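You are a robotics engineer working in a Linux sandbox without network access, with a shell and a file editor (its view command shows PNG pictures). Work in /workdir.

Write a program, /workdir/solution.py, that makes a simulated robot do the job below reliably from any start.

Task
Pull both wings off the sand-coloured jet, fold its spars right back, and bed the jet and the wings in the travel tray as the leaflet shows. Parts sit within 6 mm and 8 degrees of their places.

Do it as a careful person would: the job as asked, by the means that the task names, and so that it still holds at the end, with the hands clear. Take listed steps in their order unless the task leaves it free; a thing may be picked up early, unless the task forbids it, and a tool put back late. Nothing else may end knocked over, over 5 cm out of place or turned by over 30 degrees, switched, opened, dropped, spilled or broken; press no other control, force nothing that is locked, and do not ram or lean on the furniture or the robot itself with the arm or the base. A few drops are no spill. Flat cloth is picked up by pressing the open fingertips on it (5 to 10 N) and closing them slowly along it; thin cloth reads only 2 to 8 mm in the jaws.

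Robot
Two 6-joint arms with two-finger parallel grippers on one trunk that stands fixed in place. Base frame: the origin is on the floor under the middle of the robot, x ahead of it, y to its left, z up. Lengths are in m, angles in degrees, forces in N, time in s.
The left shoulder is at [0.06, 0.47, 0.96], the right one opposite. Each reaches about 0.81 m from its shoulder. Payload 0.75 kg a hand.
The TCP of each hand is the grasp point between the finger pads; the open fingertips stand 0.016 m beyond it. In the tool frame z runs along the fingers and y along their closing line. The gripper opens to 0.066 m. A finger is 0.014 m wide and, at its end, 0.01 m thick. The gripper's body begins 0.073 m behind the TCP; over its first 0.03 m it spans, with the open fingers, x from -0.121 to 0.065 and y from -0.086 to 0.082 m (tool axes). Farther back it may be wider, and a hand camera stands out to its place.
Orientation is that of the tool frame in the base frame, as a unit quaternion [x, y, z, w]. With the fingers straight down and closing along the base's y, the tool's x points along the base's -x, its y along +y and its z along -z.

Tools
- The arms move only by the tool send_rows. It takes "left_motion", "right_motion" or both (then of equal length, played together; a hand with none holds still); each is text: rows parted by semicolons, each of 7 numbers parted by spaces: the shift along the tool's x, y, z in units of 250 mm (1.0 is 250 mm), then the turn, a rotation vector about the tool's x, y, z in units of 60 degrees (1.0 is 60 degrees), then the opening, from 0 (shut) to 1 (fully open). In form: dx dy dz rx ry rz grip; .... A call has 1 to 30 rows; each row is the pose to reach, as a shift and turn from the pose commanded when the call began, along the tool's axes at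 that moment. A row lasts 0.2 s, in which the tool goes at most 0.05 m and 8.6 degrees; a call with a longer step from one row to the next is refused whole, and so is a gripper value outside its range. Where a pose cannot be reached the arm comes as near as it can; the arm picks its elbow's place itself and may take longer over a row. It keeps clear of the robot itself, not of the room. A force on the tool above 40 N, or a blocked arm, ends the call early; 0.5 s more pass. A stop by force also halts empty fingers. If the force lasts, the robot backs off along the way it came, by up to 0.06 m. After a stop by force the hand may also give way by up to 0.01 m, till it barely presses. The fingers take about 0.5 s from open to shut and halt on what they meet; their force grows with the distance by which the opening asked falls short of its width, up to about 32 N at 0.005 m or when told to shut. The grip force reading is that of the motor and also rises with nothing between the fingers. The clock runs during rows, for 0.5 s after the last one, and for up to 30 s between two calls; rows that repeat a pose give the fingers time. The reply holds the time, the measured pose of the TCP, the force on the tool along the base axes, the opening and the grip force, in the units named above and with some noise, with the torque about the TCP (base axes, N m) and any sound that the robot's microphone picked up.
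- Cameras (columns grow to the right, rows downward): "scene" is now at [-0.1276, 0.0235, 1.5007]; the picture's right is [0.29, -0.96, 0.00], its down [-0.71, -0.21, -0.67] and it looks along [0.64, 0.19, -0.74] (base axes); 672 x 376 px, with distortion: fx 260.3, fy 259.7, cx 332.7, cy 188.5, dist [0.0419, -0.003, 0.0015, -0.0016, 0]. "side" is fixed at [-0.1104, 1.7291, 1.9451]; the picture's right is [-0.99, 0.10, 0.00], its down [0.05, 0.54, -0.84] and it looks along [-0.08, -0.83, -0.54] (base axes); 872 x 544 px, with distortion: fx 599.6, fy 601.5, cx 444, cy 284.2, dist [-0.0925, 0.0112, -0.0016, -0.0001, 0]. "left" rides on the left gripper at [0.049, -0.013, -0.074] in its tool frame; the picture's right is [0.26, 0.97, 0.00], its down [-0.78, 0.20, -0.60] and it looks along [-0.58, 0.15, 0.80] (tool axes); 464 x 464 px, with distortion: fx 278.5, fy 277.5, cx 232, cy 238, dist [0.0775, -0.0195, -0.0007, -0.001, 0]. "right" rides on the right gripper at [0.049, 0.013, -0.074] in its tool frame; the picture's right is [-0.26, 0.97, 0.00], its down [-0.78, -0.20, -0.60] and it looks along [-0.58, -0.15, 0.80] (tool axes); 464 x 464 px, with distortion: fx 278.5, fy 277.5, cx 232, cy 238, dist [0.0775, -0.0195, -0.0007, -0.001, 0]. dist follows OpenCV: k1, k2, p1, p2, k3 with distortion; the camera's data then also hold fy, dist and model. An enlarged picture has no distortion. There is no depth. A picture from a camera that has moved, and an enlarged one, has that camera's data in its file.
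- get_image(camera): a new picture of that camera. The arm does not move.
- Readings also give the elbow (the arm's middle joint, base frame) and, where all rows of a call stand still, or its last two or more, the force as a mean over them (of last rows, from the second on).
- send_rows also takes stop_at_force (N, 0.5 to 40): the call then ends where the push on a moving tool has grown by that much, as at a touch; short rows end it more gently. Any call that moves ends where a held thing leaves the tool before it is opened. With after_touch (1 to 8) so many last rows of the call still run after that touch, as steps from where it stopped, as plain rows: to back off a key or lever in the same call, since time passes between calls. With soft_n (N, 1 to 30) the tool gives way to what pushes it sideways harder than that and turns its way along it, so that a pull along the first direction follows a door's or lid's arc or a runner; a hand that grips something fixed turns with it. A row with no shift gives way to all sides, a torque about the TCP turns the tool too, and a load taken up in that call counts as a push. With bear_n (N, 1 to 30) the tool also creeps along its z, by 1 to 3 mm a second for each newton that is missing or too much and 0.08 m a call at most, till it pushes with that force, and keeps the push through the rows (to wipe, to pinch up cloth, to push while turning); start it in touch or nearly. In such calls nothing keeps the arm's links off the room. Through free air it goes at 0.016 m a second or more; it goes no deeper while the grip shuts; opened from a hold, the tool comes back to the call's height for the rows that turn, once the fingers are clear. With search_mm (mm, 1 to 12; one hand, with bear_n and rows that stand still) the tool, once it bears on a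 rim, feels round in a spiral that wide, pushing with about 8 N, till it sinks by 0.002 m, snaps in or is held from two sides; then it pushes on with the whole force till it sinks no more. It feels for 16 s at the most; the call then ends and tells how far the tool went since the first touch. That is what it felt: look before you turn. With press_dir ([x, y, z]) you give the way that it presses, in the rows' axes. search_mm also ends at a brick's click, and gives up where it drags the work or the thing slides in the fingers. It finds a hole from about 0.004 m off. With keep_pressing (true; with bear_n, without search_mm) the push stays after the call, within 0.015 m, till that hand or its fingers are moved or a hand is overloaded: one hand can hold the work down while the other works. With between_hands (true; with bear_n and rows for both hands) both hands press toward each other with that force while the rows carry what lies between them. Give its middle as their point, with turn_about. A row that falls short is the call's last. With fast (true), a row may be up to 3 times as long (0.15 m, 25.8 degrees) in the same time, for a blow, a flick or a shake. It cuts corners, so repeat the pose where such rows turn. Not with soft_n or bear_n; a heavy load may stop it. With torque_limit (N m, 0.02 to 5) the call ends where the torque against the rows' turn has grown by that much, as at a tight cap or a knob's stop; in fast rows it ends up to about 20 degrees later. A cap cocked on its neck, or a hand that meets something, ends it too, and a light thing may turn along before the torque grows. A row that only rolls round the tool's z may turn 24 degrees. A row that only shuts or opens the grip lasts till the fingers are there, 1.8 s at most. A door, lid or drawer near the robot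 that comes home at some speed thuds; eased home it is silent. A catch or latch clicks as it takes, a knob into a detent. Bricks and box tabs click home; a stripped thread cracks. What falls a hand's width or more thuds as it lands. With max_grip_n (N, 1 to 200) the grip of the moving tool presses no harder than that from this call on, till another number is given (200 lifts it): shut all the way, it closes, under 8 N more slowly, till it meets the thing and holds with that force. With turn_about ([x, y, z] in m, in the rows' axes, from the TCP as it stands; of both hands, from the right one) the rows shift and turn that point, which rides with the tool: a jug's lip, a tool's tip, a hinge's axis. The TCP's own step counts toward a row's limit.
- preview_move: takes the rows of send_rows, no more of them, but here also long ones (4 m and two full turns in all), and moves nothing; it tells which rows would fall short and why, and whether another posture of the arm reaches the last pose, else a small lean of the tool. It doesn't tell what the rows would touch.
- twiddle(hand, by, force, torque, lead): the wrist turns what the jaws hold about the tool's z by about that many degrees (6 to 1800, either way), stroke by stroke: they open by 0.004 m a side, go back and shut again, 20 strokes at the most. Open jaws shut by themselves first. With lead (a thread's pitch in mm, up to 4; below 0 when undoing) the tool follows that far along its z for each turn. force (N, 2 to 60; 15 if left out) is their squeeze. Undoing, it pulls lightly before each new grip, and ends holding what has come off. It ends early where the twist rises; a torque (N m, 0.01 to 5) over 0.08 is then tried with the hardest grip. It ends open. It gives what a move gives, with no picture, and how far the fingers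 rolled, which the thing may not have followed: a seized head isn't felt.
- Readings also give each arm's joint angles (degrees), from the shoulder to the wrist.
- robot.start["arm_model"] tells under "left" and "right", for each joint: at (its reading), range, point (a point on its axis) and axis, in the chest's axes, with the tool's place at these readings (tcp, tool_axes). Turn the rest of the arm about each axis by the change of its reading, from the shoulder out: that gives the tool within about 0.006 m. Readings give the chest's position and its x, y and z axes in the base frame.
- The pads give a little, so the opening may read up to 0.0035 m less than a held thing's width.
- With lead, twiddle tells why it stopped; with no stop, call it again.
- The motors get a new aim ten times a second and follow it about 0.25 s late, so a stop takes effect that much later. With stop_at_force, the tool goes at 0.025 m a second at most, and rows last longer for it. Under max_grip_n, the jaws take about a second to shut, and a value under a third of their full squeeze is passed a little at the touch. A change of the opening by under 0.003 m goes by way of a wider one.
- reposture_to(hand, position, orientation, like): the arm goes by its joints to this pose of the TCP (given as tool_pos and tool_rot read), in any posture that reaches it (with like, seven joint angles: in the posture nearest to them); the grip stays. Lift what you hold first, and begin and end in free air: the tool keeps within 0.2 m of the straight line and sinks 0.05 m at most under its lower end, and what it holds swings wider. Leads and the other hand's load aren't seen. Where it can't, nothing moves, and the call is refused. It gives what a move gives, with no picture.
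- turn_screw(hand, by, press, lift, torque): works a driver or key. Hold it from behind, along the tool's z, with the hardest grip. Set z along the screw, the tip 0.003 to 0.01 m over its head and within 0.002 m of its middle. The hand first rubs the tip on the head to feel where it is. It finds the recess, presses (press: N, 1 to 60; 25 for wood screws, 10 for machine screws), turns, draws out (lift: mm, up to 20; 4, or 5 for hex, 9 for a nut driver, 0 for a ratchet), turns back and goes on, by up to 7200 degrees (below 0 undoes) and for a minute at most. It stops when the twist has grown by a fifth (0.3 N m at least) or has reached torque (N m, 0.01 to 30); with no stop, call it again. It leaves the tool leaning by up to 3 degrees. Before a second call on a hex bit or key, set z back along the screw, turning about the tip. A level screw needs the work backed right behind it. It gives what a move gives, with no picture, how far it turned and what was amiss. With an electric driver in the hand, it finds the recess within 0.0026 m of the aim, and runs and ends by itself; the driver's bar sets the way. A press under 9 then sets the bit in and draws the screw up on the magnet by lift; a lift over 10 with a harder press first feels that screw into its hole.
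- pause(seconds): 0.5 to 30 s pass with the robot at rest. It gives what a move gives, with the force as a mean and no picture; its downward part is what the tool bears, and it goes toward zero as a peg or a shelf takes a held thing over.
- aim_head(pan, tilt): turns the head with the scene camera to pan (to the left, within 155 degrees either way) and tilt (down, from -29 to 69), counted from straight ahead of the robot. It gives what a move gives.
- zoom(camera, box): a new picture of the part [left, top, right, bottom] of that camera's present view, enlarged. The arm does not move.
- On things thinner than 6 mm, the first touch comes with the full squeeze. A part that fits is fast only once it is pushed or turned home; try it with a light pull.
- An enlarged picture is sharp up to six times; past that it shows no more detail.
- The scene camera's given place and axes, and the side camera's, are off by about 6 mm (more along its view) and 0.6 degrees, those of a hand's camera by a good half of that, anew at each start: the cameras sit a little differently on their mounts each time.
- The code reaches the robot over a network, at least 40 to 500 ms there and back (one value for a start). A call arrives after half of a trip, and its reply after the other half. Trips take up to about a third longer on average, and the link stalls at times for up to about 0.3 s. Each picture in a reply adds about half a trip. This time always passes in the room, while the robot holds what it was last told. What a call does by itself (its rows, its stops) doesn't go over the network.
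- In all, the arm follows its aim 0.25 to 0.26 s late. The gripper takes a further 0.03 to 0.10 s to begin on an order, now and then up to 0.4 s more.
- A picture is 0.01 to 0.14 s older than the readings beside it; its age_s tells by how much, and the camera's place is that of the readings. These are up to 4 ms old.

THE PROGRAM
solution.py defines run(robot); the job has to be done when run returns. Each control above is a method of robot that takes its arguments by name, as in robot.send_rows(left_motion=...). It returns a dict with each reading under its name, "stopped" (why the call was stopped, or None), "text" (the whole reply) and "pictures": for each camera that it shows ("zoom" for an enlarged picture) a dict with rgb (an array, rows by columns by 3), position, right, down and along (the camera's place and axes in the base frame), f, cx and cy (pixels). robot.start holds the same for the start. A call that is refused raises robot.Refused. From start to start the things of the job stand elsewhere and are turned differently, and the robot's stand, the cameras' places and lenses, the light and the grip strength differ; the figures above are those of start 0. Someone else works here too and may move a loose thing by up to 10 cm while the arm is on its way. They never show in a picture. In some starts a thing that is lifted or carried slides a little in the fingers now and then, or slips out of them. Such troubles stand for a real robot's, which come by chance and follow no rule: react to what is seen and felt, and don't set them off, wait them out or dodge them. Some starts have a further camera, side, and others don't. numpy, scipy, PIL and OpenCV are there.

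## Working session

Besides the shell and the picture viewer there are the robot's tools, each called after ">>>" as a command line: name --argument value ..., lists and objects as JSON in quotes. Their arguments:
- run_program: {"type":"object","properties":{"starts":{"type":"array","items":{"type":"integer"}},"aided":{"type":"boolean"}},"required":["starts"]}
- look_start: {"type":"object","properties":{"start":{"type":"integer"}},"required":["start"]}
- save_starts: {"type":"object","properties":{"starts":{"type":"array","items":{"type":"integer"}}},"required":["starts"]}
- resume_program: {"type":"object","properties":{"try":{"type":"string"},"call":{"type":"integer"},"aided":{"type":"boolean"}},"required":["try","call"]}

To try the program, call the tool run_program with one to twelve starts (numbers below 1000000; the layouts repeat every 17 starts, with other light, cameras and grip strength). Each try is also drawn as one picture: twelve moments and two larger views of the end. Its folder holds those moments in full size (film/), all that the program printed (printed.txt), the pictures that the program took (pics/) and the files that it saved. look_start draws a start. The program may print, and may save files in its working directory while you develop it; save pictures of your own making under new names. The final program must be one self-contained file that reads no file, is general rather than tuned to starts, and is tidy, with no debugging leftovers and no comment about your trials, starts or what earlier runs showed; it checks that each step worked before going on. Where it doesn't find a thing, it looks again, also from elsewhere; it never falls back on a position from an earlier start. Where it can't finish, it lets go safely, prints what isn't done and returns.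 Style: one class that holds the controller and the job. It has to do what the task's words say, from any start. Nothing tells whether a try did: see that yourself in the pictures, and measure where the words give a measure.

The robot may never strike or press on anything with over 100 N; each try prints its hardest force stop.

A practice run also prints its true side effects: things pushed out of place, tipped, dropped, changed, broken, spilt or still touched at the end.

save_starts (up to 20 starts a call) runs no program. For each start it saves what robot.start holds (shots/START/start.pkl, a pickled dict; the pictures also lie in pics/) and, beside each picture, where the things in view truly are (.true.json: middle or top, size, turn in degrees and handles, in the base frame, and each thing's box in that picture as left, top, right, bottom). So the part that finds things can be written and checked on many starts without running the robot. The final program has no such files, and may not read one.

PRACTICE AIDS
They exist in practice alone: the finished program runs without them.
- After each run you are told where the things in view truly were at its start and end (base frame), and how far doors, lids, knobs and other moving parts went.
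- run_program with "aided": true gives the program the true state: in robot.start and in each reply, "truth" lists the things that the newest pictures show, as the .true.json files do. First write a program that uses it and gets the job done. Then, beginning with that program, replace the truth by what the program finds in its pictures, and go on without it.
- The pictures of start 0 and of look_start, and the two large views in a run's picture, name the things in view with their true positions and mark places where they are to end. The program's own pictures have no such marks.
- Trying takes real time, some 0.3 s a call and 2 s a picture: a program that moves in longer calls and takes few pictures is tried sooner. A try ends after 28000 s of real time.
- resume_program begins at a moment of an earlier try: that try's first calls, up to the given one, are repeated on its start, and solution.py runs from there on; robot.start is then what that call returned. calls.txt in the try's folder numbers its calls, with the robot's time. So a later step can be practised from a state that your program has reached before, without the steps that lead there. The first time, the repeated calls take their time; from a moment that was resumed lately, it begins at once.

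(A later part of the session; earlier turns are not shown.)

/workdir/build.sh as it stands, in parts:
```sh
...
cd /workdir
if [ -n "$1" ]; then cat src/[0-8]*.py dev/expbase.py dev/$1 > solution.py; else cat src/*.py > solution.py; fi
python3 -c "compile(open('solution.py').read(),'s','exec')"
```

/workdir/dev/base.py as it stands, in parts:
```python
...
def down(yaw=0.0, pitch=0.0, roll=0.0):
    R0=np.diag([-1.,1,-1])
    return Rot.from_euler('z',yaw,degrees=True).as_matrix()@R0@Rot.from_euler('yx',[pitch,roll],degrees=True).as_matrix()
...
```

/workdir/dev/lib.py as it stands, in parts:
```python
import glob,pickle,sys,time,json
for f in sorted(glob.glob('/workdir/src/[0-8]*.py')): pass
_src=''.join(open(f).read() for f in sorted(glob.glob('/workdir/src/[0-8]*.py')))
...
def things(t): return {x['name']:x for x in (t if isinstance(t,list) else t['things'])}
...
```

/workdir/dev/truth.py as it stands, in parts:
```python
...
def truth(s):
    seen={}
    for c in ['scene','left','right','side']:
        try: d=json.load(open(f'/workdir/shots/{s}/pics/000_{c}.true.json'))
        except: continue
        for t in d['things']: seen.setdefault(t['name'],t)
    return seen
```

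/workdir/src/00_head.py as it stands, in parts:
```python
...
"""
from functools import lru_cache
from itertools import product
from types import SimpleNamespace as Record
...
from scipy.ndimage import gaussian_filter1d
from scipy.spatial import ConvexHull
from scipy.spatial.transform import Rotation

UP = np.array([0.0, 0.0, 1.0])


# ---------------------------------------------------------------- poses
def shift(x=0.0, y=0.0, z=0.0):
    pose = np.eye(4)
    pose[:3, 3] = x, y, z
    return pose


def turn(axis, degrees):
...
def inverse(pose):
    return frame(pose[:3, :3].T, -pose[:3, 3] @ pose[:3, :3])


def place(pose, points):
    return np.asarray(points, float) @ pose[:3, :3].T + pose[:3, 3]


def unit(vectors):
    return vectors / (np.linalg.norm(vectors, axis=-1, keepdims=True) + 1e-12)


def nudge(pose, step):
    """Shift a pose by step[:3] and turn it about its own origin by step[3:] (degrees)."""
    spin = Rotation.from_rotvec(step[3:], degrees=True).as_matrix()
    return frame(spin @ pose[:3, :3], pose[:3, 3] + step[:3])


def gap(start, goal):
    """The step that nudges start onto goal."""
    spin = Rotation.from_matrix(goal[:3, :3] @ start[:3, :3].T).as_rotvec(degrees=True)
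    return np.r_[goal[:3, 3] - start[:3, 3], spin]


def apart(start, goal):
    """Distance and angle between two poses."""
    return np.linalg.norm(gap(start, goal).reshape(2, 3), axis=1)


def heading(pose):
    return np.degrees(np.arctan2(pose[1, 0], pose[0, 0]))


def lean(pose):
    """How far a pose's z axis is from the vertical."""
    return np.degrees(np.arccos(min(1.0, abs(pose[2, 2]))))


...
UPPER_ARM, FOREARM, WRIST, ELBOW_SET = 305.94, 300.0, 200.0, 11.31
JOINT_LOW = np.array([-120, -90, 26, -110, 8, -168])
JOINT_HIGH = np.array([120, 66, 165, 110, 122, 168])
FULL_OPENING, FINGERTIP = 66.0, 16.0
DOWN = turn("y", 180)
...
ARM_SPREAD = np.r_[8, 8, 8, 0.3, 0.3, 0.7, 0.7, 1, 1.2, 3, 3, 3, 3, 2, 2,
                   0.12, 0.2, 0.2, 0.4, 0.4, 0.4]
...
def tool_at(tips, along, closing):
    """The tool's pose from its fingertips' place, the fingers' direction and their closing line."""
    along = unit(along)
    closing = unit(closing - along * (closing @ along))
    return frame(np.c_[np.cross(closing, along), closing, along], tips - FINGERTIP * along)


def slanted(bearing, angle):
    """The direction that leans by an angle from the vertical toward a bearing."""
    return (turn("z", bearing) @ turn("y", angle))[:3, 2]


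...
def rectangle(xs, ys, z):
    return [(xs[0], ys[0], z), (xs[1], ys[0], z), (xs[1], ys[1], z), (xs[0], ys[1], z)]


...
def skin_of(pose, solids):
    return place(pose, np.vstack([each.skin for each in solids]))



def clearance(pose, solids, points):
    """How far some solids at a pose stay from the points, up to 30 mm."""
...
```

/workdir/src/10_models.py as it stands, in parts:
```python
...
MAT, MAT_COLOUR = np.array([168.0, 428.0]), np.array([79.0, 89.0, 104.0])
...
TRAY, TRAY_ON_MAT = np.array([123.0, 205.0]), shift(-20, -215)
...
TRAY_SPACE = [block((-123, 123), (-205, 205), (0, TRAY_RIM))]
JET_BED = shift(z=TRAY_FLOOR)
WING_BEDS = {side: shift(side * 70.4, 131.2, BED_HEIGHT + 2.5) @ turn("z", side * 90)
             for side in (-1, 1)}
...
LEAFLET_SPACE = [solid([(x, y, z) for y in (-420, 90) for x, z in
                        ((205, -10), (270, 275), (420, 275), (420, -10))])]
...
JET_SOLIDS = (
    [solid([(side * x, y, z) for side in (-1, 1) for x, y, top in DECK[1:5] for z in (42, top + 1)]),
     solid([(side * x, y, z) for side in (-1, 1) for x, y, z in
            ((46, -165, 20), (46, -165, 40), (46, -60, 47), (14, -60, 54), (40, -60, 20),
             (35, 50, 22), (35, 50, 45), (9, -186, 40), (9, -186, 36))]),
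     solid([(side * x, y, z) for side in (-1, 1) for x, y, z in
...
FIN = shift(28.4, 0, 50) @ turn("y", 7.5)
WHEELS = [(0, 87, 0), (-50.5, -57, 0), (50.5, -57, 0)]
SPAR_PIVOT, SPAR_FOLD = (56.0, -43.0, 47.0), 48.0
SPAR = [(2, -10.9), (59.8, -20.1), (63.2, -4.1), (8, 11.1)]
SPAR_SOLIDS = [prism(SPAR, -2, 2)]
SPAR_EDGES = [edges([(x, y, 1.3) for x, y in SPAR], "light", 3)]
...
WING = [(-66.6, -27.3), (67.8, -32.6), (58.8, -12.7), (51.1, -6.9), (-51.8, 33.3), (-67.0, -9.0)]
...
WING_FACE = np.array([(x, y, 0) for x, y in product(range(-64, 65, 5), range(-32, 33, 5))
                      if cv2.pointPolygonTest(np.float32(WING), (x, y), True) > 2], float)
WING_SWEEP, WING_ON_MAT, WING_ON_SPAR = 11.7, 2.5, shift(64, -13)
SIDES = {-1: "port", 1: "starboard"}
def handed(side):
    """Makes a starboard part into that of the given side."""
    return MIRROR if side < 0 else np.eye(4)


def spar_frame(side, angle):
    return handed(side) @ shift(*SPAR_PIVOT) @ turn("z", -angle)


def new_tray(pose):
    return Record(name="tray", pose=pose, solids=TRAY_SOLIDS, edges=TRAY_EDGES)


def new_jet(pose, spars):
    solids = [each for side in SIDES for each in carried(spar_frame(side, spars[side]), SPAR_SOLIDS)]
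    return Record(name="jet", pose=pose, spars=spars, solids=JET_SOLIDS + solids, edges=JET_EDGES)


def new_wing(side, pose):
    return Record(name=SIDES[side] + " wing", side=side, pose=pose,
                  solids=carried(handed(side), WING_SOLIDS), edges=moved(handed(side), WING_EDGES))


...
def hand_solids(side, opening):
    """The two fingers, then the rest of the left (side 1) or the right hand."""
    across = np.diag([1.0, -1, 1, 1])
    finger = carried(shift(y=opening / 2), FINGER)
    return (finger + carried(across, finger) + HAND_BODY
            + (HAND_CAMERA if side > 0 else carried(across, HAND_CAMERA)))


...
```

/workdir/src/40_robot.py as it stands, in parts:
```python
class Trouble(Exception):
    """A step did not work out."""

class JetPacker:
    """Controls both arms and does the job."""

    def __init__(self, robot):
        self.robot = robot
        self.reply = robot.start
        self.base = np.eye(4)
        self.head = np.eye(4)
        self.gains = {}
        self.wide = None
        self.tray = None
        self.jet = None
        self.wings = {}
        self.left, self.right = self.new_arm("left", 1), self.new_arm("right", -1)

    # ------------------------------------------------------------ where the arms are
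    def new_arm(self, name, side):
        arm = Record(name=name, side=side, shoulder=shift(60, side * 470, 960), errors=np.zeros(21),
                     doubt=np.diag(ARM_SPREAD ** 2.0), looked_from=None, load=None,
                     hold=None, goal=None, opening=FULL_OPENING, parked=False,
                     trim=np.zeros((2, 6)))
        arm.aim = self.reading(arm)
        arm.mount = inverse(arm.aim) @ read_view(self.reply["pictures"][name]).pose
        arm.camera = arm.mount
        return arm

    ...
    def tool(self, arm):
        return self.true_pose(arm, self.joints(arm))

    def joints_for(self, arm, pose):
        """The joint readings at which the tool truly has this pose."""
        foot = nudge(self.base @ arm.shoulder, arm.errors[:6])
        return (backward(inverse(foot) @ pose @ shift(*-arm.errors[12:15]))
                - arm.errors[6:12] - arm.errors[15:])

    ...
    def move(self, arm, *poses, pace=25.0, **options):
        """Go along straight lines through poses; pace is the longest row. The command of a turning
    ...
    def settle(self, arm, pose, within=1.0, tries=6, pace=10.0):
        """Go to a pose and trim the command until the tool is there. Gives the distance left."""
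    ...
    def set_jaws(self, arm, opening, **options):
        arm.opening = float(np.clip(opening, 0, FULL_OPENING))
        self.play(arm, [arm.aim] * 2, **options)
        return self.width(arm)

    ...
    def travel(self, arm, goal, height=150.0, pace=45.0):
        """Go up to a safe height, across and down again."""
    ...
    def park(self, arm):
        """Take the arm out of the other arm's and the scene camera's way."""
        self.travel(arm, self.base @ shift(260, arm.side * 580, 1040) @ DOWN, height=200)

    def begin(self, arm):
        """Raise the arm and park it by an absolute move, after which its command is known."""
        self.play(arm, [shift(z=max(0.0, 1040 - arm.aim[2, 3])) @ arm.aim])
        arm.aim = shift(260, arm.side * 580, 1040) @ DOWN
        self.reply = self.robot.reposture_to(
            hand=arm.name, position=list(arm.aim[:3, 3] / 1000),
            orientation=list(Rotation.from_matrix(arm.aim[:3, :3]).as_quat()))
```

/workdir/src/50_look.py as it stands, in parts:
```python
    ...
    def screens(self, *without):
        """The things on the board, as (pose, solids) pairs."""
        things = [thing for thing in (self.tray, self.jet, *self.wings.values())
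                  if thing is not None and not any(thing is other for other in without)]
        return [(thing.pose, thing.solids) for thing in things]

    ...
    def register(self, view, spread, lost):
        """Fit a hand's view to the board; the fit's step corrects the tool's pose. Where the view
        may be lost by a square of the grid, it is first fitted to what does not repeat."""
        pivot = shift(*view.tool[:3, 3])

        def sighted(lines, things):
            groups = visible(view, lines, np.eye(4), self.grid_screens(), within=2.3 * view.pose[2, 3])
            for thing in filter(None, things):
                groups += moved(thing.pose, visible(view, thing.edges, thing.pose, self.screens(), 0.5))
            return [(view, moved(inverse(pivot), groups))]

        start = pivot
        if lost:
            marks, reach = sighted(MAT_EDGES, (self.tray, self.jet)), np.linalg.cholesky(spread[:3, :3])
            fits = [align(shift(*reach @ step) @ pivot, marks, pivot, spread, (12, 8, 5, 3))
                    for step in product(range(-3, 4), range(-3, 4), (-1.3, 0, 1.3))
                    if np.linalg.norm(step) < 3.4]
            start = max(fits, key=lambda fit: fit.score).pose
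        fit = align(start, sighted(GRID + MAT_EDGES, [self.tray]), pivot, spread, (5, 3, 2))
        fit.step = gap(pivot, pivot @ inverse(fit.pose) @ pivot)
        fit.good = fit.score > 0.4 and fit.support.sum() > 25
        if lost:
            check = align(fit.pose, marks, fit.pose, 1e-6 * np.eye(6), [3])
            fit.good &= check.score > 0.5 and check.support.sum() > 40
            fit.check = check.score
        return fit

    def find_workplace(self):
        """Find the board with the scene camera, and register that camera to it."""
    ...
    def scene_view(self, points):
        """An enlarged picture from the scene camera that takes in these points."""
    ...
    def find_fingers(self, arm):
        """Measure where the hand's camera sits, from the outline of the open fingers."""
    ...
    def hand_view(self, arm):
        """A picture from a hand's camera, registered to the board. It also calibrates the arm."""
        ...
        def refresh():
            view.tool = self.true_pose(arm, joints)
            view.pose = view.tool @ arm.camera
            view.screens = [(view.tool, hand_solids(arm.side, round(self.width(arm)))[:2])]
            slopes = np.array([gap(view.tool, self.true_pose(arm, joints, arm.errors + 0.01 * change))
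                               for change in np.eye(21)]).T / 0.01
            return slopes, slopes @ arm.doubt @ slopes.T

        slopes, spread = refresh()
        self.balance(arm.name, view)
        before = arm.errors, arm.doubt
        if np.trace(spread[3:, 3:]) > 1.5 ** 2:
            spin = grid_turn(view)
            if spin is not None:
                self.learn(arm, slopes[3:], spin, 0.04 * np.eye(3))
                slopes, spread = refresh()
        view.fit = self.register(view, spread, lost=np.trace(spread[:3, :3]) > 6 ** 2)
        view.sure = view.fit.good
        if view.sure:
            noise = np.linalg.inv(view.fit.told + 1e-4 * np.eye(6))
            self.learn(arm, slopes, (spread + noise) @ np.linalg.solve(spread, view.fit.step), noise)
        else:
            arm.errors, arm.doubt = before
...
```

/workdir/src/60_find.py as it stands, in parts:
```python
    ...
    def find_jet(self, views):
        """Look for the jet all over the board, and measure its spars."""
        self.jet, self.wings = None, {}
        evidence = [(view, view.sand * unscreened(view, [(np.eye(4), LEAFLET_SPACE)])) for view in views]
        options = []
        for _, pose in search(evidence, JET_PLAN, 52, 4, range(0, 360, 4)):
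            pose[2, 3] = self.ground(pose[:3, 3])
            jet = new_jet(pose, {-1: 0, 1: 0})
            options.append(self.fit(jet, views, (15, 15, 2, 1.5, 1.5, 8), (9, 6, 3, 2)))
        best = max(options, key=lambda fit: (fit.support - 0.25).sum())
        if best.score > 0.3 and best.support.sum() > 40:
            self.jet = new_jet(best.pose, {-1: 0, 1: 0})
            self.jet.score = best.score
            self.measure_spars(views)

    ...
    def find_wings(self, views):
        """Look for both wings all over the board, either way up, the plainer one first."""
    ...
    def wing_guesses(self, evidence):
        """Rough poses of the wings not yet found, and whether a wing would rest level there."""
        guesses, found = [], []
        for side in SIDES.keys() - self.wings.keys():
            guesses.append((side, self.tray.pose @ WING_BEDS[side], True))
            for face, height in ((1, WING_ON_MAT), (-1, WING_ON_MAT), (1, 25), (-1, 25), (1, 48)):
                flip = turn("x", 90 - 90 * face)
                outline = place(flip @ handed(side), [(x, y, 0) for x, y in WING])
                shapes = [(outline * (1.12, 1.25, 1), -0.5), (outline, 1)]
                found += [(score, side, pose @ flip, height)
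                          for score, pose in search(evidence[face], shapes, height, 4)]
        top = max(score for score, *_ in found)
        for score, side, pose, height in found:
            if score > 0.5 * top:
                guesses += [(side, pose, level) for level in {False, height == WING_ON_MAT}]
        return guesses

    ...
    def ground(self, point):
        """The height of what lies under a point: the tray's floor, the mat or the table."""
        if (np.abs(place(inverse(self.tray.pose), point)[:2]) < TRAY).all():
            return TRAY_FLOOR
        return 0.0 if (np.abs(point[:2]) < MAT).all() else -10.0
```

```bash
cd /workdir && cat > src/30_grips.py <<'E'


# ---------------------------------------------------------------- grips and resting places

def wing_grips(side, face, bite, stations=(-25, -10, 5, 22)):
    """Grips across a wing's chord, coming at its top (face 1) or its underside. The fingertips go
    by the bite past its edges, at a station along its span, and the hand is pitched to its root."""
    span, chord = (handed(side) @ turn("z", -WING_SWEEP))[:3, :2].T
    grips = []
    for station, pitch, way in product(stations, (-30, -15, 0, 10, 18, 25, 33, 40, 47), (-1, 1)):
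        sine, cosine = np.sin(np.radians(pitch)), np.cos(np.radians(pitch))
        tips = place(handed(side), (station, -8.5 - 0.21 * station, face * (5 * abs(sine) - bite)))
        width = 43.3 - 0.467 * station
        grips.append(Record(key=(side, station, pitch, way), width=width, force=20.0,
                            pose=tool_at(tips, sine * span - face * cosine * UP, way * chord),
                            opening=min(FULL_OPENING, width + 16),
                            cost=(pitch / 40) ** 2 + ((station + 10) / 35) ** 2))
    return grips


def fin_grips():
    """Grips low on the jet's fins. They bear its weight best with the hand pitched to the tail."""
    grips = []
    for side, way, (pitch, y, z, cost) in product(SIDES, (-1, 1), (
            (-20, -158, -2, 2.5), (0, -148, -4, 1.5), (20, -142, -3, 0.8), (35, -137, -2, 0),
            (45, -136, -1, 0.1))):
        fin = handed(side) @ FIN
        along = fin[:3, :3] @ -slanted(-90, pitch)
        grips.append(Record(key=(0, side, pitch, way), width=2.2, force=200.0, opening=26.0,
                            pose=tool_at(place(fin, (0, y, z)), along, way * side * fin[:3, 0]),
                            cost=cost + (way < 0)))
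    return grips


def spots_on_mat(feet, height):
    """Level poses all over the mat at which some feet stand on it."""
    poses = np.array([shift(x, y, height) @ turn("z", angle) for x, y, angle in
                      product(range(-160, 141, 20), range(0, 401, 20), range(0, 360, 15))])
    return poses[(np.abs(spread_over(poses, feet)[..., :2]) < MAT - 8).all((1, 2))]


def spread_over(poses, points):
    """The points of a thing at each of many poses."""
    return np.asarray(points, float) @ poses[:, :3, :3].transpose(0, 2, 1) + poses[:, None, :3, 3]


def fingertips(pose, opening):
    return place(pose, rectangle((-5, 5), (-opening / 2 - 7, opening / 2 + 7), FINGERTIP))


def corners_of(thing):
    return np.vstack([each.corners for each in thing.solids])
E
cat > src/70_plan.py <<'E'

    # ------------------------------------------------------------ planning

    def strain(self, arm, poses):
        """What it costs an arm to take these poses: more near its limits, endless beyond them."""
        joints = self.joints_for(arm, poses)
        room = np.minimum(joints - JOINT_LOW, JOINT_HIGH - joints)
        return np.where(room > 0, 1.5 * np.clip(1 - room / 25, 0, 1) ** 2, np.inf).sum(-1)

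    def obstacles(self, *without):
        """Points on the leaflet and on the things."""
        return np.vstack([skin_of(*screen) for screen in
                          [(np.eye(4), LEAFLET_SPACE), *self.screens(*without)]])

    def crowding(self, arm, poses, opening, obstacles):
        """What it costs a hand to pass these poses: more near things, endless where it touches."""
        solids = hand_solids(arm.side, round(opening))
        body, room = np.vstack([each.corners for each in solids[2:]]), np.inf
        for pose in poses:
            near = obstacles[np.abs(obstacles - pose[:3, 3]).max(1) < 220]
            room = min(room, clearance(pose, solids[:2], near), clearance(pose, solids[2:], near) - 3,
                       place(pose, body)[:, 2].min() - 10)
            if room < 0.5 or self.tip_height(pose, opening) < -5:
                return np.inf
        return max(0.0, 7 - room) / 3

    def tip_height(self, pose, opening):
        return min(tip[2] - self.ground(tip) for tip in fingertips(pose, opening))

    def free_spots(self, thing):
        """The poses on the mat at which a thing can be set down clear of the others."""
        if thing is self.jet:
            poses, probes = spots_on_mat(WHEELS, 0), corners_of(thing)
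            scale, margin = (1, 1, 1), 14
        else:
            feet = place(handed(thing.side), [(-35, -40, 0), (-25, 40, 0), (25, -40, 0), (25, 20, 0)])
            poses = spots_on_mat(feet, WING_ON_MAT)
            probes = place(handed(thing.side), [*WING_FACE[::12], *[(x, y, 0) for x, y in WING]])
            scale, margin = (1, 1, 0), 24
        others = np.vstack([self.obstacles(thing), skin_of(self.tray.pose, TRAY_SPACE)])
        tree = cKDTree(np.unique(np.round(others * scale / 4), axis=0) * 4)
        distances = tree.query(spread_over(poses, probes) * scale, distance_upper_bound=margin)[0]
        return poses[np.isinf(distances).all(1)]

    def grips_for(self, thing):
        if thing is self.jet:
            return fin_grips()
        height = thing.pose[2, 3] - self.ground(thing.pose[:3, 3])
        return wing_grips(thing.side, np.sign(thing.pose[2, 2]), np.clip(height, WING_ON_MAT, 5))

    def plan(self, thing, goals, wishes=0.0, stops=(), grips=None):
        """The first leg, as (arm, grip, pose), of the cheapest way to bring a thing to one of some
        goals, each with its cost. On the way it may be set down at stops and taken up anew."""
        options = list(product(self.arms, grips or self.grips_for(thing)))
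        held = [(arm, Record(**{**vars(arm.grip), "pose": inverse(arm.hold)}))
                for arm in self.arms if arm.load is thing]
        options = held + options
        poses = np.array([thing.pose, *goals, *stops])
        final = np.r_[np.inf, wishes + np.zeros(len(goals)), np.full(len(stops), np.inf)]
        cost = np.array([self.strain(arm, poses @ grip.pose)
                         + self.strain(arm, shift(z=35) @ poses @ grip.pose) / 2
                         + grip.cost / 2 + self.failures[arm.name, grip.key] for arm, grip in options])
        if held:
            cost[:, 0] = np.r_[0, np.full(len(options) - 1, np.inf)]
        obstacles, checked = self.obstacles(thing), {(0, 0)} if held else set()
        for _ in range(1500):
            chain = cheapest_chain(cost, final)
            if not chain:
                break
            fresh = [link for link in chain if link not in checked]
            for option, spot in fresh:
                arm, grip = options[option]
                way_in = [poses[spot] @ grip.pose @ shift(z=-back) for back in (0, 12, 30)]
                opening = grip.width + 7 if spot == chain[-1][1] else grip.opening
                cost[option, spot] += self.crowding(arm, way_in, opening, obstacles)
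                checked.add((option, spot))
            if not fresh:
                (arm, grip), goal = options[chain[1][0]], poses[chain[1][1]]
                if thing is not self.jet or self.jet_path(arm, grip.pose, thing.pose, goal):
                    return arm, grip, goal
                cost[chain[1]] = np.inf
        raise NoWay(f"no way was found to move the {thing.name}")

    def jet_path(self, arm, grip, start, goal):
        """Poses that take the jet low and level from above its start to above its goal, or None."""
        low = all(self.ground(point) <= 0 for pose in (start, goal) for point in place(pose, WHEELS))
        start, goal = (shift(z=(22 if low else 48) - pose[2, 3]) @ levelled(pose) for pose in (start, goal))
        short = (heading(goal) - heading(start) + 180) % 360 - 180
        obstacles = self.obstacles(self.jet, *self.wings_on_jet())
        for swing, back in product((short, short - np.copysign(360, short)), (0, WRIST)):
            pivot = shift(*place(grip, (0, 0, -back)))
            step = np.r_[gap(start @ pivot, goal @ pivot)[:3], 0, 0, swing]
            count = int(max(np.linalg.norm(step[:3]) / 30, abs(swing) / 6)) + 1
            path = [nudge(start @ pivot, step * k / count) @ inverse(pivot) for k in range(count + 1)]
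            tools = np.array(path) @ grip
            if (np.isfinite(self.strain(arm, tools)).all()
                    and np.abs(np.diff(self.joints_for(arm, tools), axis=0)).max() < 40
                    and all(clearance(pose, self.jet.solids, obstacles) > 5 for pose in path[1::2])):
                return path
        return None

    def wings_on_jet(self):
        """The wings that the jet bears, the highest first."""
        def borne(wing):
            skin = skin_of(wing.pose, wing.solids)
            skin = skin[skin[:, 2] > self.jet.pose[2, 3] + 28]
            return len(skin) and clearance(self.jet.pose, self.jet.solids, skin - 3 * UP) < 4

        return sorted(filter(borne, self.wings.values()), key=lambda wing: -wing.pose[2, 3])

    def way_off(self, wing):
        """The shift that frees a wing from the jet: along its span where it is on a spar, else the
        one in which it rubs least."""
        jet, skin = self.jet, skin_of(wing.pose, wing.solids)[::3]
        span = (wing.pose @ handed(wing.side) @ turn("z", -WING_SWEEP))[:3, 0]

        def rooms(way):
            return np.array([clearance(jet.pose, jet.solids, skin + way * step) for step in range(4, 140, 4)])

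        ways = [UP] + [slanted(bearing, angle) for bearing in range(0, 360, 20) for angle in (50, 87)]
        if clearance(jet.pose, jet.solids[len(JET_SOLIDS):], skin) < -0.5:
            ways = [unit(span * (1, 1, 0))]
        way = min(ways, key=lambda way: np.clip(3 - rooms(way), 0, None).sum())
        return way * (4 * (rooms(way) < 8).sum() + 20)

    def folding_path(self, side, overshoot):
        """An arm, and the poses in which its shut fingers push a spar right back."""
        jet, best = self.jet, (np.inf, None, None)
        finger = skin_of(np.eye(4), hand_solids(1, 0)[:2])
        spars = [jet.pose @ spar_frame(side, angle) for angle in
                 np.linspace(jet.spars[side] - 12, SPAR_FOLD + overshoot, 9)]
        obstacles = np.vstack([self.obstacles(jet), skin_of(jet.pose, JET_SOLIDS)])
        for arm, angle, spin in product(self.arms, (0, 12, 24, 34, 42), range(0, 360, 30)):
            along = -slanted(self.bearing(arm, spars[0][:3, 3]), angle)
            upright = tool_at(np.zeros(3), along, slanted(spin, 90))
            touching = place(upright, finger)
            touching = touching[np.abs(touching[:, 2] - 7) < 3]
            path = []
            for spar in spars:
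                front = spar[:3, :3] @ SPAR_FRONT
                path.append(shift(*place(spar, SPAR_TOUCH) - 7 * UP - (touching @ front).min() * front) @ upright)
            cost = (angle / 30) ** 2 + self.strain(arm, np.array([*path, shift(z=40) @ path[0]])).max()
            if cost < best[0]:
                cost += self.crowding(arm, path[::4], 0, obstacles)
                best = min(best, (cost, arm, path), key=lambda choice: choice[0])
        if best[1] is None:
            raise NoWay(f"the {SIDES[side]} spar is out of reach")
        return best[1:]

    def bearing(self, arm, point):
        """The direction from a point to an arm's shoulder."""
        x, y, _ = (self.base @ arm.shoulder)[:3, 3] - point
        return np.degrees(np.arctan2(y, x))

    def meeting(self, giver, taker):
        """Where a held wing can pass to the other hand, and that hand's grip on its top."""
        wing = giver.load
        giving = skin_of(inverse(giver.hold), hand_solids(giver.side, round(self.width(giver))))
        poses = np.array([self.base @ shift(x, y, 1020) @ turn("z", swivel) @ turn("x", tilt + giver.side * 90)
                          @ turn("z", spin) for x, y, swivel, tilt, spin in
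                          product((300, 380), (-60, 0, 60), (-20, 0, 20), (-25, 0, 25), range(0, 360, 30))])
        given = self.strain(giver, poses @ inverse(giver.hold))
        given += self.strain(giver, poses @ inverse(giver.hold) @ shift(z=-70))
        best = (np.inf, None, None)
        for grip in wing_grips(wing.side, 1, 6, (-27, -10, 5, 15)):
            room = clearance(grip.pose, hand_solids(taker.side, round(grip.opening)), giving)
            cost = given + grip.cost + max(0, 18 - room) / 4 + self.failures[taker.name, grip.key]
            cost += sum(self.strain(taker, poses @ grip.pose @ shift(z=-back)) for back in (0, 70))
            cost += np.abs(self.joints_for(giver, poses @ inverse(giver.hold))[:, 5]) / 200
            if room > 6:
                best = min(best, (cost.min(), poses[cost.argmin()], grip), key=lambda choice: choice[0])
        if best[1] is None:
            raise NoWay(f"the {wing.name} cannot be handed over")
        return best[1:]
E
cat >> src/30_grips.py <<'E'


def cheapest_chain(cost, final):
    """The cheapest chain of (option, spot) pairs, picking and putting by turns, from spot 0 to a
    spot with a final cost. The cost of each option at each spot is given; each leg adds its own."""
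    values = [final]
    for _ in range(3):
        onward = (cost + values[-1]).min(1, keepdims=True)
        values.append(np.minimum(final, (cost + onward).min(0) + 2.5))
    chain, spot = [], 0
    while np.isfinite(values[-1][spot]) and values.pop()[spot] < final[spot]:
        option = int((cost[:, spot] + (cost + values[-1]).min(1)).argmin())
        chain.append((option, spot))
        spot = int((cost[option] + values[-1]).argmin())
        chain.append((option, spot))
    return chain
E
cat > src/80_skills.py <<'E'

    # ------------------------------------------------------------ handling

    def pick(self, arm, thing, grip):
        """Take a thing by a grip, and look at it twice on the way in."""
        def target(back=0.0):
            return thing.pose @ grip.pose @ shift(z=-back)

        arm.opening, arm.grip = grip.opening, grip
        self.travel(arm, target(80))
        self.follow(arm, thing)
        self.settle(arm, target(35), within=3, tries=2, pace=20)
        self.follow(arm, thing)
        self.settle(arm, target(12), within=1.5, tries=4)
        if self.tip_height(target(), grip.opening) < 1.5:
            self.move(arm, target(), shift(z=-5) @ target(), pace=4)
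        else:
            self.settle(arm, target(), within=1.2, tries=4, pace=5)
        self.close_on(arm, thing, grip)

    def close_on(self, arm, thing, grip):
        self.set_jaws(arm, 0, max_grip_n=grip.force)
        if abs(self.width(arm) - grip.width) > max(1.4, 0.17 * grip.width):
            raise Trouble(f"the fingers missed the {thing.name}")
        arm.load, arm.grip, arm.hold = thing, grip, inverse(self.tool(arm)) @ thing.pose

    def release(self, arm, back=45.0):
        """Open just enough, and draw the hand back."""
        arm.load = None
        self.set_jaws(arm, self.width(arm) + (7 if self.width(arm) > 15 else 20))
        self.move(arm, arm.goal @ shift(z=-12), pace=5)
        self.move(arm, arm.goal @ shift(z=12 - back), pace=15)

    def holding(self, arm, pose, height=0.0):
        """The tool's pose that brings what it holds to a pose, or some height above it."""
        return shift(z=height) @ pose @ inverse(arm.hold)

    def lift(self, arm, height):
        self.move(arm, shift(z=height) @ self.tool(arm), pace=6)
        self.follow(arm, arm.load)

    def hover(self, arm, goal, height, within):
        """Bring the held thing over its goal, by sight, till none of it is off to the side."""
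        thing = arm.load
        for _ in range(5):
            self.settle(arm, self.holding(arm, goal, height), within=0.6 * within, tries=8)
            self.follow(arm, thing, with_scene=thing is self.jet)
            miss = place(thing.pose, corners_of(thing)) - place(goal, corners_of(thing))
            if np.abs(miss[:, :2]).max() < within:
                break

    def set_wing_down(self, arm, goal):
        """Carry the held wing to a spot on the mat or to its bed, and let go."""
        self.travel(arm, self.holding(arm, goal, 40))
        self.follow(arm, arm.load)
        if self.ground(goal[:3, 3]) > 0:
            self.hover(arm, goal, 10, 1.0)
            self.settle(arm, self.holding(arm, goal, 1.5), within=1.0, tries=4, pace=3)
        else:
            self.settle(arm, self.holding(arm, goal, 12), within=3, tries=2)
            height = max(0.5, -self.tip_height(self.holding(arm, goal), self.width(arm)))
            self.settle(arm, self.holding(arm, goal, height), within=2, tries=2, pace=4)
        self.release(arm)

    def set_jet_down(self, arm, goal):
        """Carry the held jet low and level to a spot on the mat or to its bed, and let go."""
        jet, bedding = self.jet, self.ground(goal[:3, 3]) > 0
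        path = self.jet_path(arm, inverse(arm.hold), jet.pose, goal)
        if path is None:
            raise Trouble("there is no room to carry the jet")
        self.lift(arm, min(20, path[0][2, 3] - jet.pose[2, 3]))
        for stage in [path[:1]] + [path[first:first + 6] for first in range(1, len(path), 6)]:
            self.move(arm, *[self.holding(arm, pose) for pose in stage], pace=14)
            self.follow(arm, jet, with_scene=bedding)
        if bedding:
            self.hover(arm, goal, 14, 1.5)
        self.settle(arm, self.holding(arm, goal, 3), within=1.5, tries=3, pace=4)
        self.move(arm, self.holding(arm, goal, -1), pace=3)
        self.release(arm, 60)

    def deliver(self, thing, goals, wishes=0.0, stops=()):
        """Do the next leg of a thing's way: take it unless it is held, carry it, set it down."""
        arm, grip, goal = self.plan(thing, goals, wishes, stops)
        self.clear_the_way(arm)
        if arm.load is not thing:
            self.pick(arm, thing, grip)
            if thing is not self.jet:
                self.lift(arm, 30)
        if thing is self.jet:
            self.set_jet_down(arm, goal)
        else:
            self.set_wing_down(arm, goal)

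    def clear_the_way(self, arm):
        for other in self.arms:
            if other is not arm:
                self.park(other)

    def take_off(self, wing):
        """Pull a wing off the jet and lay it aside. Where that is out of reach, move the jet."""
        way = self.way_off(wing)
        try:
            arm, grip, _ = self.plan(wing, [shift(*way) @ wing.pose])
        except NoWay:
            self.bring_jet_nearer(wing, way)
            return
        self.clear_the_way(arm)
        self.pick(arm, wing, grip)
        self.follow(arm, wing)
        self.move(arm, shift(*self.way_off(wing)) @ self.tool(arm), pace=5)
        self.follow(arm, wing)
        self.lift(arm, 25)
        self.lay_aside(wing)

    def lay_aside(self, wing):
        """Lay a wing on the mat, away from the room that the jet needs next to the tray."""
        spots = self.free_spots(wing)
        if wing.pose[2, 2] < 0:
            spots = spots @ turn("x", 180)
        self.deliver(wing, spots, (400 - spots[:, 1, 3]) / 100 + np.abs(spots[:, 0, 3] + 60) / 100)

    def bring_jet_nearer(self, wing, way):
        """Set the jet where a wing can be pulled off it with ease."""
        spots = self.free_spots(self.jet)
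        ends = [inverse(self.jet.pose) @ pose for pose in (wing.pose, shift(*way) @ wing.pose)]
        ease = np.min([grip.cost + sum(self.strain(self.left, spots @ end @ grip.pose) for end in ends)
                       for grip in wing_grips(wing.side, np.sign(wing.pose[2, 2]), 5, [5])], axis=0)
        moves = np.array([apart(self.jet.pose, spot) @ (0.01, 0.02) for spot in spots])
        self.deliver(self.jet, spots, 3 * ease + moves)

    def fold(self, side):
        """Push a spar back with the shut fingers."""
        overshoot = 5 + 3 * self.folds[side]
        arm, path = self.folding_path(side, overshoot)
        self.clear_the_way(arm)
        arm.opening = 0.0
        self.travel(arm, path[0] @ shift(z=-60))
        before = self.jet.pose
        self.follow(arm, self.jet)
        path = [self.jet.pose @ inverse(before) @ pose for pose in path]
        self.settle(arm, shift(z=20) @ path[0], within=2, tries=3)
        self.settle(arm, path[0], within=1.5, tries=3, pace=5)
        self.folds[side] += 1
        self.move(arm, *path[1:], pace=4)
        self.move(arm, path[-2], path[-2] @ shift(z=-60), pace=10)

    def turn_over(self, wing):
        """Turn an upside-down wing over by passing it from one hand to the other."""
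        grips = [grip for grip in self.grips_for(wing) if grip.key[1] != -10]
        giver, grip, _ = self.plan(wing, [shift(z=30) @ wing.pose], grips=grips)
        taker = self.left if giver is self.right else self.right
        self.clear_the_way(giver)
        self.pick(giver, wing, grip)
        self.lift(giver, 30)
        pose, grip = self.meeting(giver, taker)
        self.travel(giver, self.holding(giver, pose), height=220, pace=30)
        taker.opening, taker.grip = grip.opening, grip
        wing.pose = self.tool(giver) @ giver.hold
        self.travel(taker, wing.pose @ grip.pose @ shift(z=-80), height=220)
        for back in (40, 15, 0):
            self.follow(taker, wing, doubt=8 if back == 40 else 3)
            self.settle(taker, wing.pose @ grip.pose @ shift(z=-back), within=1.5, tries=4)
        self.close_on(taker, wing, grip)
        self.release(giver, 70)
        self.park(giver)
        self.follow(taker, wing)
        self.deliver(wing, *self.beds(wing), self.free_spots(wing))

    def beds(self, thing):
        """A thing's place in the tray, and its cost. A wing may be let go a little aslant."""
        if thing is self.jet:
            return [self.tray.pose @ JET_BED], 0.0
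        bed, rolls = self.tray.pose @ WING_BEDS[thing.side], np.array([0, -4, 4, -8, 8])
        return [bed @ shift(z=0.4 * abs(roll)) @ turn("x", roll) for roll in rolls], np.abs(rolls) / 2
E
cat > src/90_job.py <<'E'

    # ------------------------------------------------------------ the job

    def bedded(self, thing, slack=1.0):
        if thing is None:
            return False
        distance, angle = apart(self.beds(thing)[0][0], thing.pose)
        return distance < 4 * slack and angle < (2.5 if thing is self.jet else 5) * slack

    def unfolded(self):
        return [side for side in SIDES if self.jet.spars[side] < SPAR_FOLD - 1.5 - self.folds[side] / 2]

    def undone(self):
        """What is left to do, in words."""
        if self.jet is None:
            return ["the jet was not found"]
        return ([f"the {SIDES[side]} spar is not folded" for side in self.unfolded()]
                + ["the jet is not in its bed"] * (not self.bedded(self.jet))
                + [f"the {name} wing is not in its bed" for side, name in SIDES.items()
                   if not self.bedded(self.wings.get(side))])

    def next_steps(self):
        """The steps that may come next, the best first."""
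        if self.jet is None:
            return []
        if self.wings_on_jet():
            return [partial(self.take_off, wing) for wing in self.wings_on_jet()]
        if self.unfolded():
            return [partial(self.fold, side) for side in self.unfolded()]
        if not self.bedded(self.jet):
            return [partial(self.stow, self.jet)]
        loose = sorted((wing for wing in self.wings.values() if not self.bedded(wing)),
                       key=lambda wing: (-round(wing.pose[2, 3] / 5), wing.pose[1, 3]))
        return [partial(self.stow if wing.pose[2, 2] > 0 else self.turn_over, wing) for wing in loose]

    def stow(self, thing):
        self.deliver(thing, *self.beds(thing), self.free_spots(thing))

    def recover(self):
        """After a step that failed, lower what is still held, let go and draw back."""
        for arm in self.arms:
            if arm.parked:
                continue
            if arm.grip is not None:
                self.failures[arm.name, arm.grip.key] += 1
            arm.goal = self.tool(arm)
            if arm.load is not None and self.width(arm) > 1:
                held = place(arm.goal @ arm.hold, corners_of(arm.load))
                height = min(point[2] - self.ground(point) for point in held)
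                with suppress(Trouble):
                    self.move(arm, shift(z=-max(0, height - 2)) @ arm.goal, pace=6, stop_at_force=12)
            with suppress(Trouble):
                self.release(arm)

    def work(self):
        self.start_up()
        for _ in range(MOST_STEPS):
            try:
                self.survey()
                if not self.undone():
                    print("Done: the spars are folded, and the jet and both wings are in the tray.")
                    return
                for step in self.next_steps():
                    with suppress(NoWay):
                        step()
                        break
            except (Trouble, self.robot.Refused) as trouble:
                print(f"Trying again: {trouble}.")
                self.recover()
        self.survey()
        print("Not done: " + "; ".join(self.undone()) + ".")


def run(robot):
    JetPacker(robot).work()
E
python3 - <<'E'
p='/workdir/src/00_head.py'; s=open(p).read()
s=s.replace("from functools import lru_cache\n","from collections import Counter\nfrom contextlib import suppress\nfrom functools import lru_cache, partial\n").replace("import ConvexHull","import ConvexHull, cKDTree")
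s=s.replace("UP = np.array([0.0, 0.0, 1.0])\n","UP = np.array([0.0, 0.0, 1.0])\nMOST_STEPS = 24\n")
s=s.replace('''def lean(pose):''','''def levelled(pose):
    return shift(*pose[:3, 3]) @ turn("z", heading(pose))


def lean(pose):''')
open(p,'w').write(s)
p='/workdir/src/10_models.py'; s=open(p).read()
s=s.replace("SPAR_SOLIDS =","SPAR_TOUCH, SPAR_FRONT = (50.0, -0.5, 0.0), np.array([0.265, 0.964, 0.0])\nSPAR_SOLIDS =")
open(p,'w').write(s)
p='/workdir/src/40_robot.py'; s=open(p).read()
s=s.replace('''class JetPacker:''','''class NoWay(Trouble):
    """A step cannot be done as things stand."""


class JetPacker:''')
s=s.replace('''        self.left, self.right = self.new_arm("left", 1), self.new_arm("right", -1)
''','''        self.spars = {side: 0.0 for side in SIDES}
        self.failures, self.folds = Counter(), Counter()
        self.left, self.right = self.arms = self.new_arm("left", 1), self.new_arm("right", -1)
''').replace("hold=None, goal","grip=None, hold=None, goal")
s=s.replace('''        self.travel(arm, self.base @ shift(260, arm.side * 580, 1040) @ DOWN, height=200)
''','''        if not arm.parked:
            self.travel(arm, self.base @ shift(260, arm.side * 580, 1040) @ DOWN, height=200)
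            arm.parked, arm.grip = True, None
''').replace('''        arm.aim = shift(260, arm.side * 580, 1040) @ DOWN
''','''        arm.aim, arm.parked = shift(260, arm.side * 580, 1040) @ DOWN, True
''')
open(p,'w').write(s)

p='/workdir/src/50_look.py'; s=open(p).read()
s=s.replace('''            view.pose = view.tool @ arm.camera
''','''            view.pose = view.tool @ arm.camera
            if arm.load is not None:
                arm.load.pose = view.tool @ arm.hold
''').replace("0.04 * np.eye(3))","0.16 * np.eye(3))").replace("            fit.check = check.score\n","")
s=s.replace('''            for thing in filter(None, things):
''','''            for thing in things:
                if thing is None or any(thing is arm.load for arm in self.arms):
                    continue
''')
s=s.rstrip()+'''

    def look_around(self, arm, point, bearings=(-55, 55, 0)):
        """Views of a point by a hand's camera from several sides, with the wrist turned each time."""
        views = []
        for bearing in bearings:
            poses, costs = [], []
            for angle, spin in product((15, 30, 45, 55), range(0, 360, 30)):
                sight = -slanted(self.bearing(arm, point) + bearing * min(1, 30 / angle), angle)
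                aimed = tool_at(point - 150 * sight, sight, slanted(spin, 90)) @ turn("y", 20)
                poses.append(shift(*point - 230 * sight - place(aimed, arm.camera[:3, 3])) @ aimed)
                twist = self.joints_for(arm, poses[-1])[5]
                costs.append(self.strain(arm, poses[-1]) + abs(angle - 30) / 20
                             + abs(twist - 1.4 * bearing) / 60 + max(0, 130 - poses[-1][2, 3]) / 10)
            if np.isfinite(min(costs)):
                arm.opening = FULL_OPENING
                self.travel(arm, poses[np.argmin(costs)], height=140)
                views.append(self.hand_view(arm))
        return [view for view in views if view.sure]

    def calibrate(self, arm, point):
        """Look at the board until the arm's errors are known. Gives the views."""
        self.find_fingers(arm)
        for shifted in ((0, 0, 0), (-60, 0, 0), (-40, 80 * arm.side, 0)):
            views = self.look_around(arm, point + shifted)
            if len(views) > 1:
                return views
            arm.errors, arm.doubt = np.zeros(21), np.diag(ARM_SPREAD ** 2.0)
        raise Trouble(f"the {arm.name} hand's camera does not make out the board")
'''
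open(p,'w').write(s)

p='/workdir/src/60_find.py'; s=open(p).read()
s=s.replace("jet = new_jet(pose, {-1: 0, 1: 0})","jet = new_jet(pose, self.spars)").replace("self.jet = new_jet(best.pose, {-1: 0, 1: 0})","self.jet = new_jet(best.pose, self.spars)")
s=s.replace('''            guesses.append((side, self.tray.pose @ WING_BEDS[side], True))
''','''            guesses.append((side, self.tray.pose @ WING_BEDS[side], True))
            if self.jet is not None:
                on_spar = spar_frame(side, self.spars[side]) @ WING_ON_SPAR @ handed(side)
                guesses.append((side, self.jet.pose @ on_spar, True))
''')
s=s.rstrip()+'''

    def follow(self, arm, thing, with_scene=False, doubt=3.0):
        """Look at a thing with a hand's camera and correct its pose, and the hold on it."""
        views = [self.hand_view(arm)]
        if with_scene:
            views.append(self.scene_view(place(thing.pose, corners_of(thing))))
        resting = thing is not arm.load and lean(thing.pose) < 1.5 and doubt <= 3
        spread = doubt * np.array([1, 1, 0.3, 0.3, 0.3, 1] if resting else [1] * 6)
        fit = self.fit(thing, views, spread, (2.5 * doubt, 4, 2.5, 1.5))
        if fit.score < 0.35 or fit.support.sum() < 12:
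            raise Trouble(f"the {thing.name} is not where it should be")
        thing.pose = fit.pose
        if thing is arm.load:
            arm.hold = inverse(views[0].tool) @ fit.pose
        return fit

    def overview(self):
        """Park the arms and take enlarged pictures of both halves of the board."""
        for arm in self.arms:
            self.park(arm)
        return [self.scene_view(rectangle((-200, 230), span, 20)) for span in ((-30, 470), (-440, 20))]

    def start_up(self):
        for arm in self.arms:
            self.begin(arm)
        self.find_workplace()
        self.find_jet(self.overview())
        self.calibrate(self.right, self.tray.pose[:3, 3] + (-20, 60, 0))
        self.park(self.right)
        self.calibrate(self.left, np.array([0.0, 230, 0]))

    def survey(self):
        """Find all things anew. Where the scene camera leaves a doubt, look with a hand's too."""
        views = self.overview()
        self.tray.pose = self.fit(self.tray, views, (3, 3, 0.1, 0.05, 0.05, 1)).pose
        self.find_jet(views)
        self.find_wings(views)
        doubtful = [wing for wing in self.wings.values() if not wing.level or wing.score < 0.5]
        if doubtful or len(self.wings) < 2:
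            for thing in doubtful or [self.jet]:
                point = thing.pose[:3, 3] if thing else np.array([0.0, 200, 0])
                arm = self.left if place(inverse(self.base), point)[1] > 0 else self.right
                self.clear_the_way(arm)
                views += self.look_around(arm, point, (-55, 55))
            self.find_jet(views)
            self.find_wings(views)
'''
open(p,'w').write(s)
E
sed -i 's/src\/\[0-8\]\*.py/src\/*.py/' build.sh dev/lib.py; sed -i 's#/workdir/src/\[0-8\]\*.py#/workdir/src/*.py#g' dev/lib.py; cat build.sh; grep -n glob dev/lib.py
cat > dev/t36.py <<'E'
from lib import *
from truth import truth
np.set_printoptions(precision=0)
def world(s):
    st=pickle.load(open(f'/workdir/shots/{s}/start.pkl','rb'))
    p=JetPacker(Record(start=st)); T=truth(s); B=np.array(T['travel board']['centre'])*1e3+[0,0,3]
    p.base=shift(*-B); p.tray=new_tray(TRAY_ON_MAT)
    j=T['sand-coloured jet']; p.jet=new_jet(shift(*(np.array(j['centre'])*1e3-B)[:2])@turn('z',j['yaw']+90),p.spars)
    for side,n in SIDES.items():
        w=T.get(f'sand-coloured {n} wing')
        if w: p.wings[side]=new_wing(side,shift(*(np.array(w['centre'])*1e3-B))@turn('z',w['yaw']+90)@turn('x',180*(w['tilt']>90)))
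    return p
def show(arm,grip,goal): return f'{arm.name[0]}{grip.key[1:]}->{goal[:3,3]}{heading(goal):.0f}'+(f' t{lean(goal):.0f}' if lean(goal)>1 else '')
def deliver(p,thing,goals,wishes=0.,stops=()):
    t=time.time(); arm,grip,goal=p.plan(thing,goals,wishes,stops); print('    ',thing.name,show(arm,grip,goal),'%.1fs'%(time.time()-t))
    if thing is p.jet:
        for w in p.wings_on_jet(): w.pose=goal@inverse(thing.pose)@w.pose
    thing.pose=goal; arm.load=None
def take_off(p,wing):
    way=p.way_off(wing)
    try: arm,grip,g=p.plan(wing,[shift(*way)@wing.pose])
    except NoWay: print('     nearer',way); p.bring_jet_nearer(wing,way); return
    print('     off',wing.name,way,show(arm,grip,g)); wing.pose=shift(z=25)@g; arm.load,arm.grip,arm.hold=wing,grip,inverse(grip.pose); p.lay_aside(wing)
def fold(p,side):
    t=time.time(); arm,path=p.folding_path(side,5); print('     fold',side,arm.name,'lean %.0f'%lean(path[0]),'%.1fs'%(time.time()-t)); p.spars[side]=48; p.jet.solids=new_jet(p.jet.pose,p.spars).solids
def turn_over(p,wing):
    grips = [grip for grip in p.grips_for(wing) if grip.key[1] != -10]
    giver, grip, _ = p.plan(wing, [shift(z=30) @ wing.pose], grips=grips); taker=p.right if giver is p.left else p.left
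    giver.load,giver.grip,giver.hold=wing,grip,inverse(grip.pose); p.reply=dict(p.reply,left_width=grip.width/1e3)
    pose,g=p.meeting(giver,taker); print('     flip',grip.key,g.key,p.joints_for(giver,pose@grip.pose),p.joints_for(taker,pose@g.pose)); giver.load=None; wing.pose=pose
    taker.load,taker.grip,taker.hold=wing,g,inverse(g.pose); p.deliver(wing, *p.beds(wing), p.free_spots(wing))
if __name__=='__main__':
  JetPacker.deliver=deliver; JetPacker.take_off=take_off; JetPacker.fold=fold; JetPacker.turn_over=turn_over
  for s in map(int,sys.argv[1:]):
    p=world(s); print(s,-p.base[:2,3])
    for k in range(14):
        if not p.undone(): break
        try: p.next_steps()[0]()
        except NoWay as e: print('    NOWAY',e); break
E
cd dev; time python3 t36.py 4 16 9 12
```

```text
#!/bin/sh
cd /workdir
if [ -n "$1" ]; then cat src/*.py dev/expbase.py dev/$1 > solution.py; else cat src/*.py > solution.py; fi
python3 -c "compile(open('solution.py').read(),'s','exec')"
1:import glob,pickle,sys,time,json
2:for f in sorted(glob.glob('/workdir/src/*.py')): pass
3:_src=''.join(open(f).read() for f in sorted(glob.glob('/workdir/src/*.py')))
4 [455. -50.]
     fold -1 left lean 0 0.3s
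     fold 1 left lean 12 0.6s
     jet l(-1, 35, 1)->[-80.  80.   0.]-75 0.8s
     jet r(-1, 35, 1)->[ -20. -215.    7.]0 1.4s
     port wing l(-10, 0, -1)->[-100.   80.    2.]-135 6.0s
     starboard wing l(-25, 25, -1)->[ 0. 60.  2.]0 4.5s
     starboard wing r(5, 25, 1)->[ 50. -84.  20.]90 3.7s
     port wing r(-10, 18, -1)->[-90. -84.  20.]-90 2.4s
16 [505.   0.]
     off port wing [-82. -17.   0.] l(-10, 0, -1)->[-192.  152.   47.]0
     port wing l(-10, 0, -1)->[-60. 380.   2.]-105 0.3s
     off starboard wing [ 82. -17.   0.] l(-25, 40, 1)->[212. 152.  47.]0
     starboard wing l(-25, 40, 1)->[ 80. 380.   2.]-75 0.3s
     fold -1 left lean 0 0.3s
     fold 1 left lean 24 0.5s
     jet r(-1, 45, 1)->[ -20. -215.    7.]0 0.5s
     port wing l(5, -30, 1)->[-90. -84.  22.]-90 t4 6.2s
     starboard wing l(-10, 10, -1)->[-120.   60.    2.]15 4.9s
     starboard wing r(5, 25, 1)->[ 50. -84.  20.]90 3.7s
9 [555. -50.]
     fold -1 left lean 0 0.3s
     fold 1 left lean 34 0.4s
     jet l(-1, -20, 1)->[-80.  80.   0.]-75 0.6s
     jet r(-1, 35, 1)->[ -20. -215.    7.]0 1.3s
     port wing l(5, -15, -1)->[-100.   80.    2.]-120 4.1s
    NOWAY no way was found to move the starboard wing
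12 [455. -50.]
     fold -1 left lean 0 0.2s
     fold 1 left lean 24 0.5s
     jet r(1, 45, 1)->[ -20. -215.    7.]0 0.5s
     starboard wing l(-25, 25, -1)->[-120.   60.    2.]15 4.5s
     flip (-1, -25, 0, -1) (-1, 15, -30, -1) [-28.  29. 100. -95.  84. -68.] [ 50.  20.  85.  60.  31. -50.]
     port wing r(15, -30, -1)->[-80. 160.   2.]30 7.7s
     starboard wing r(5, 25, 1)->[ 50. -84.  20.]90 4.6s
     port wing l(-10, 0, -1)->[-100.   80.    2.]-135 7.4s
     port wing r(-10, 18, -1)->[-90. -84.  20.]-90 3.0s
real	1m34.722s
user	1m30.738s
sys	0m0.531s
```

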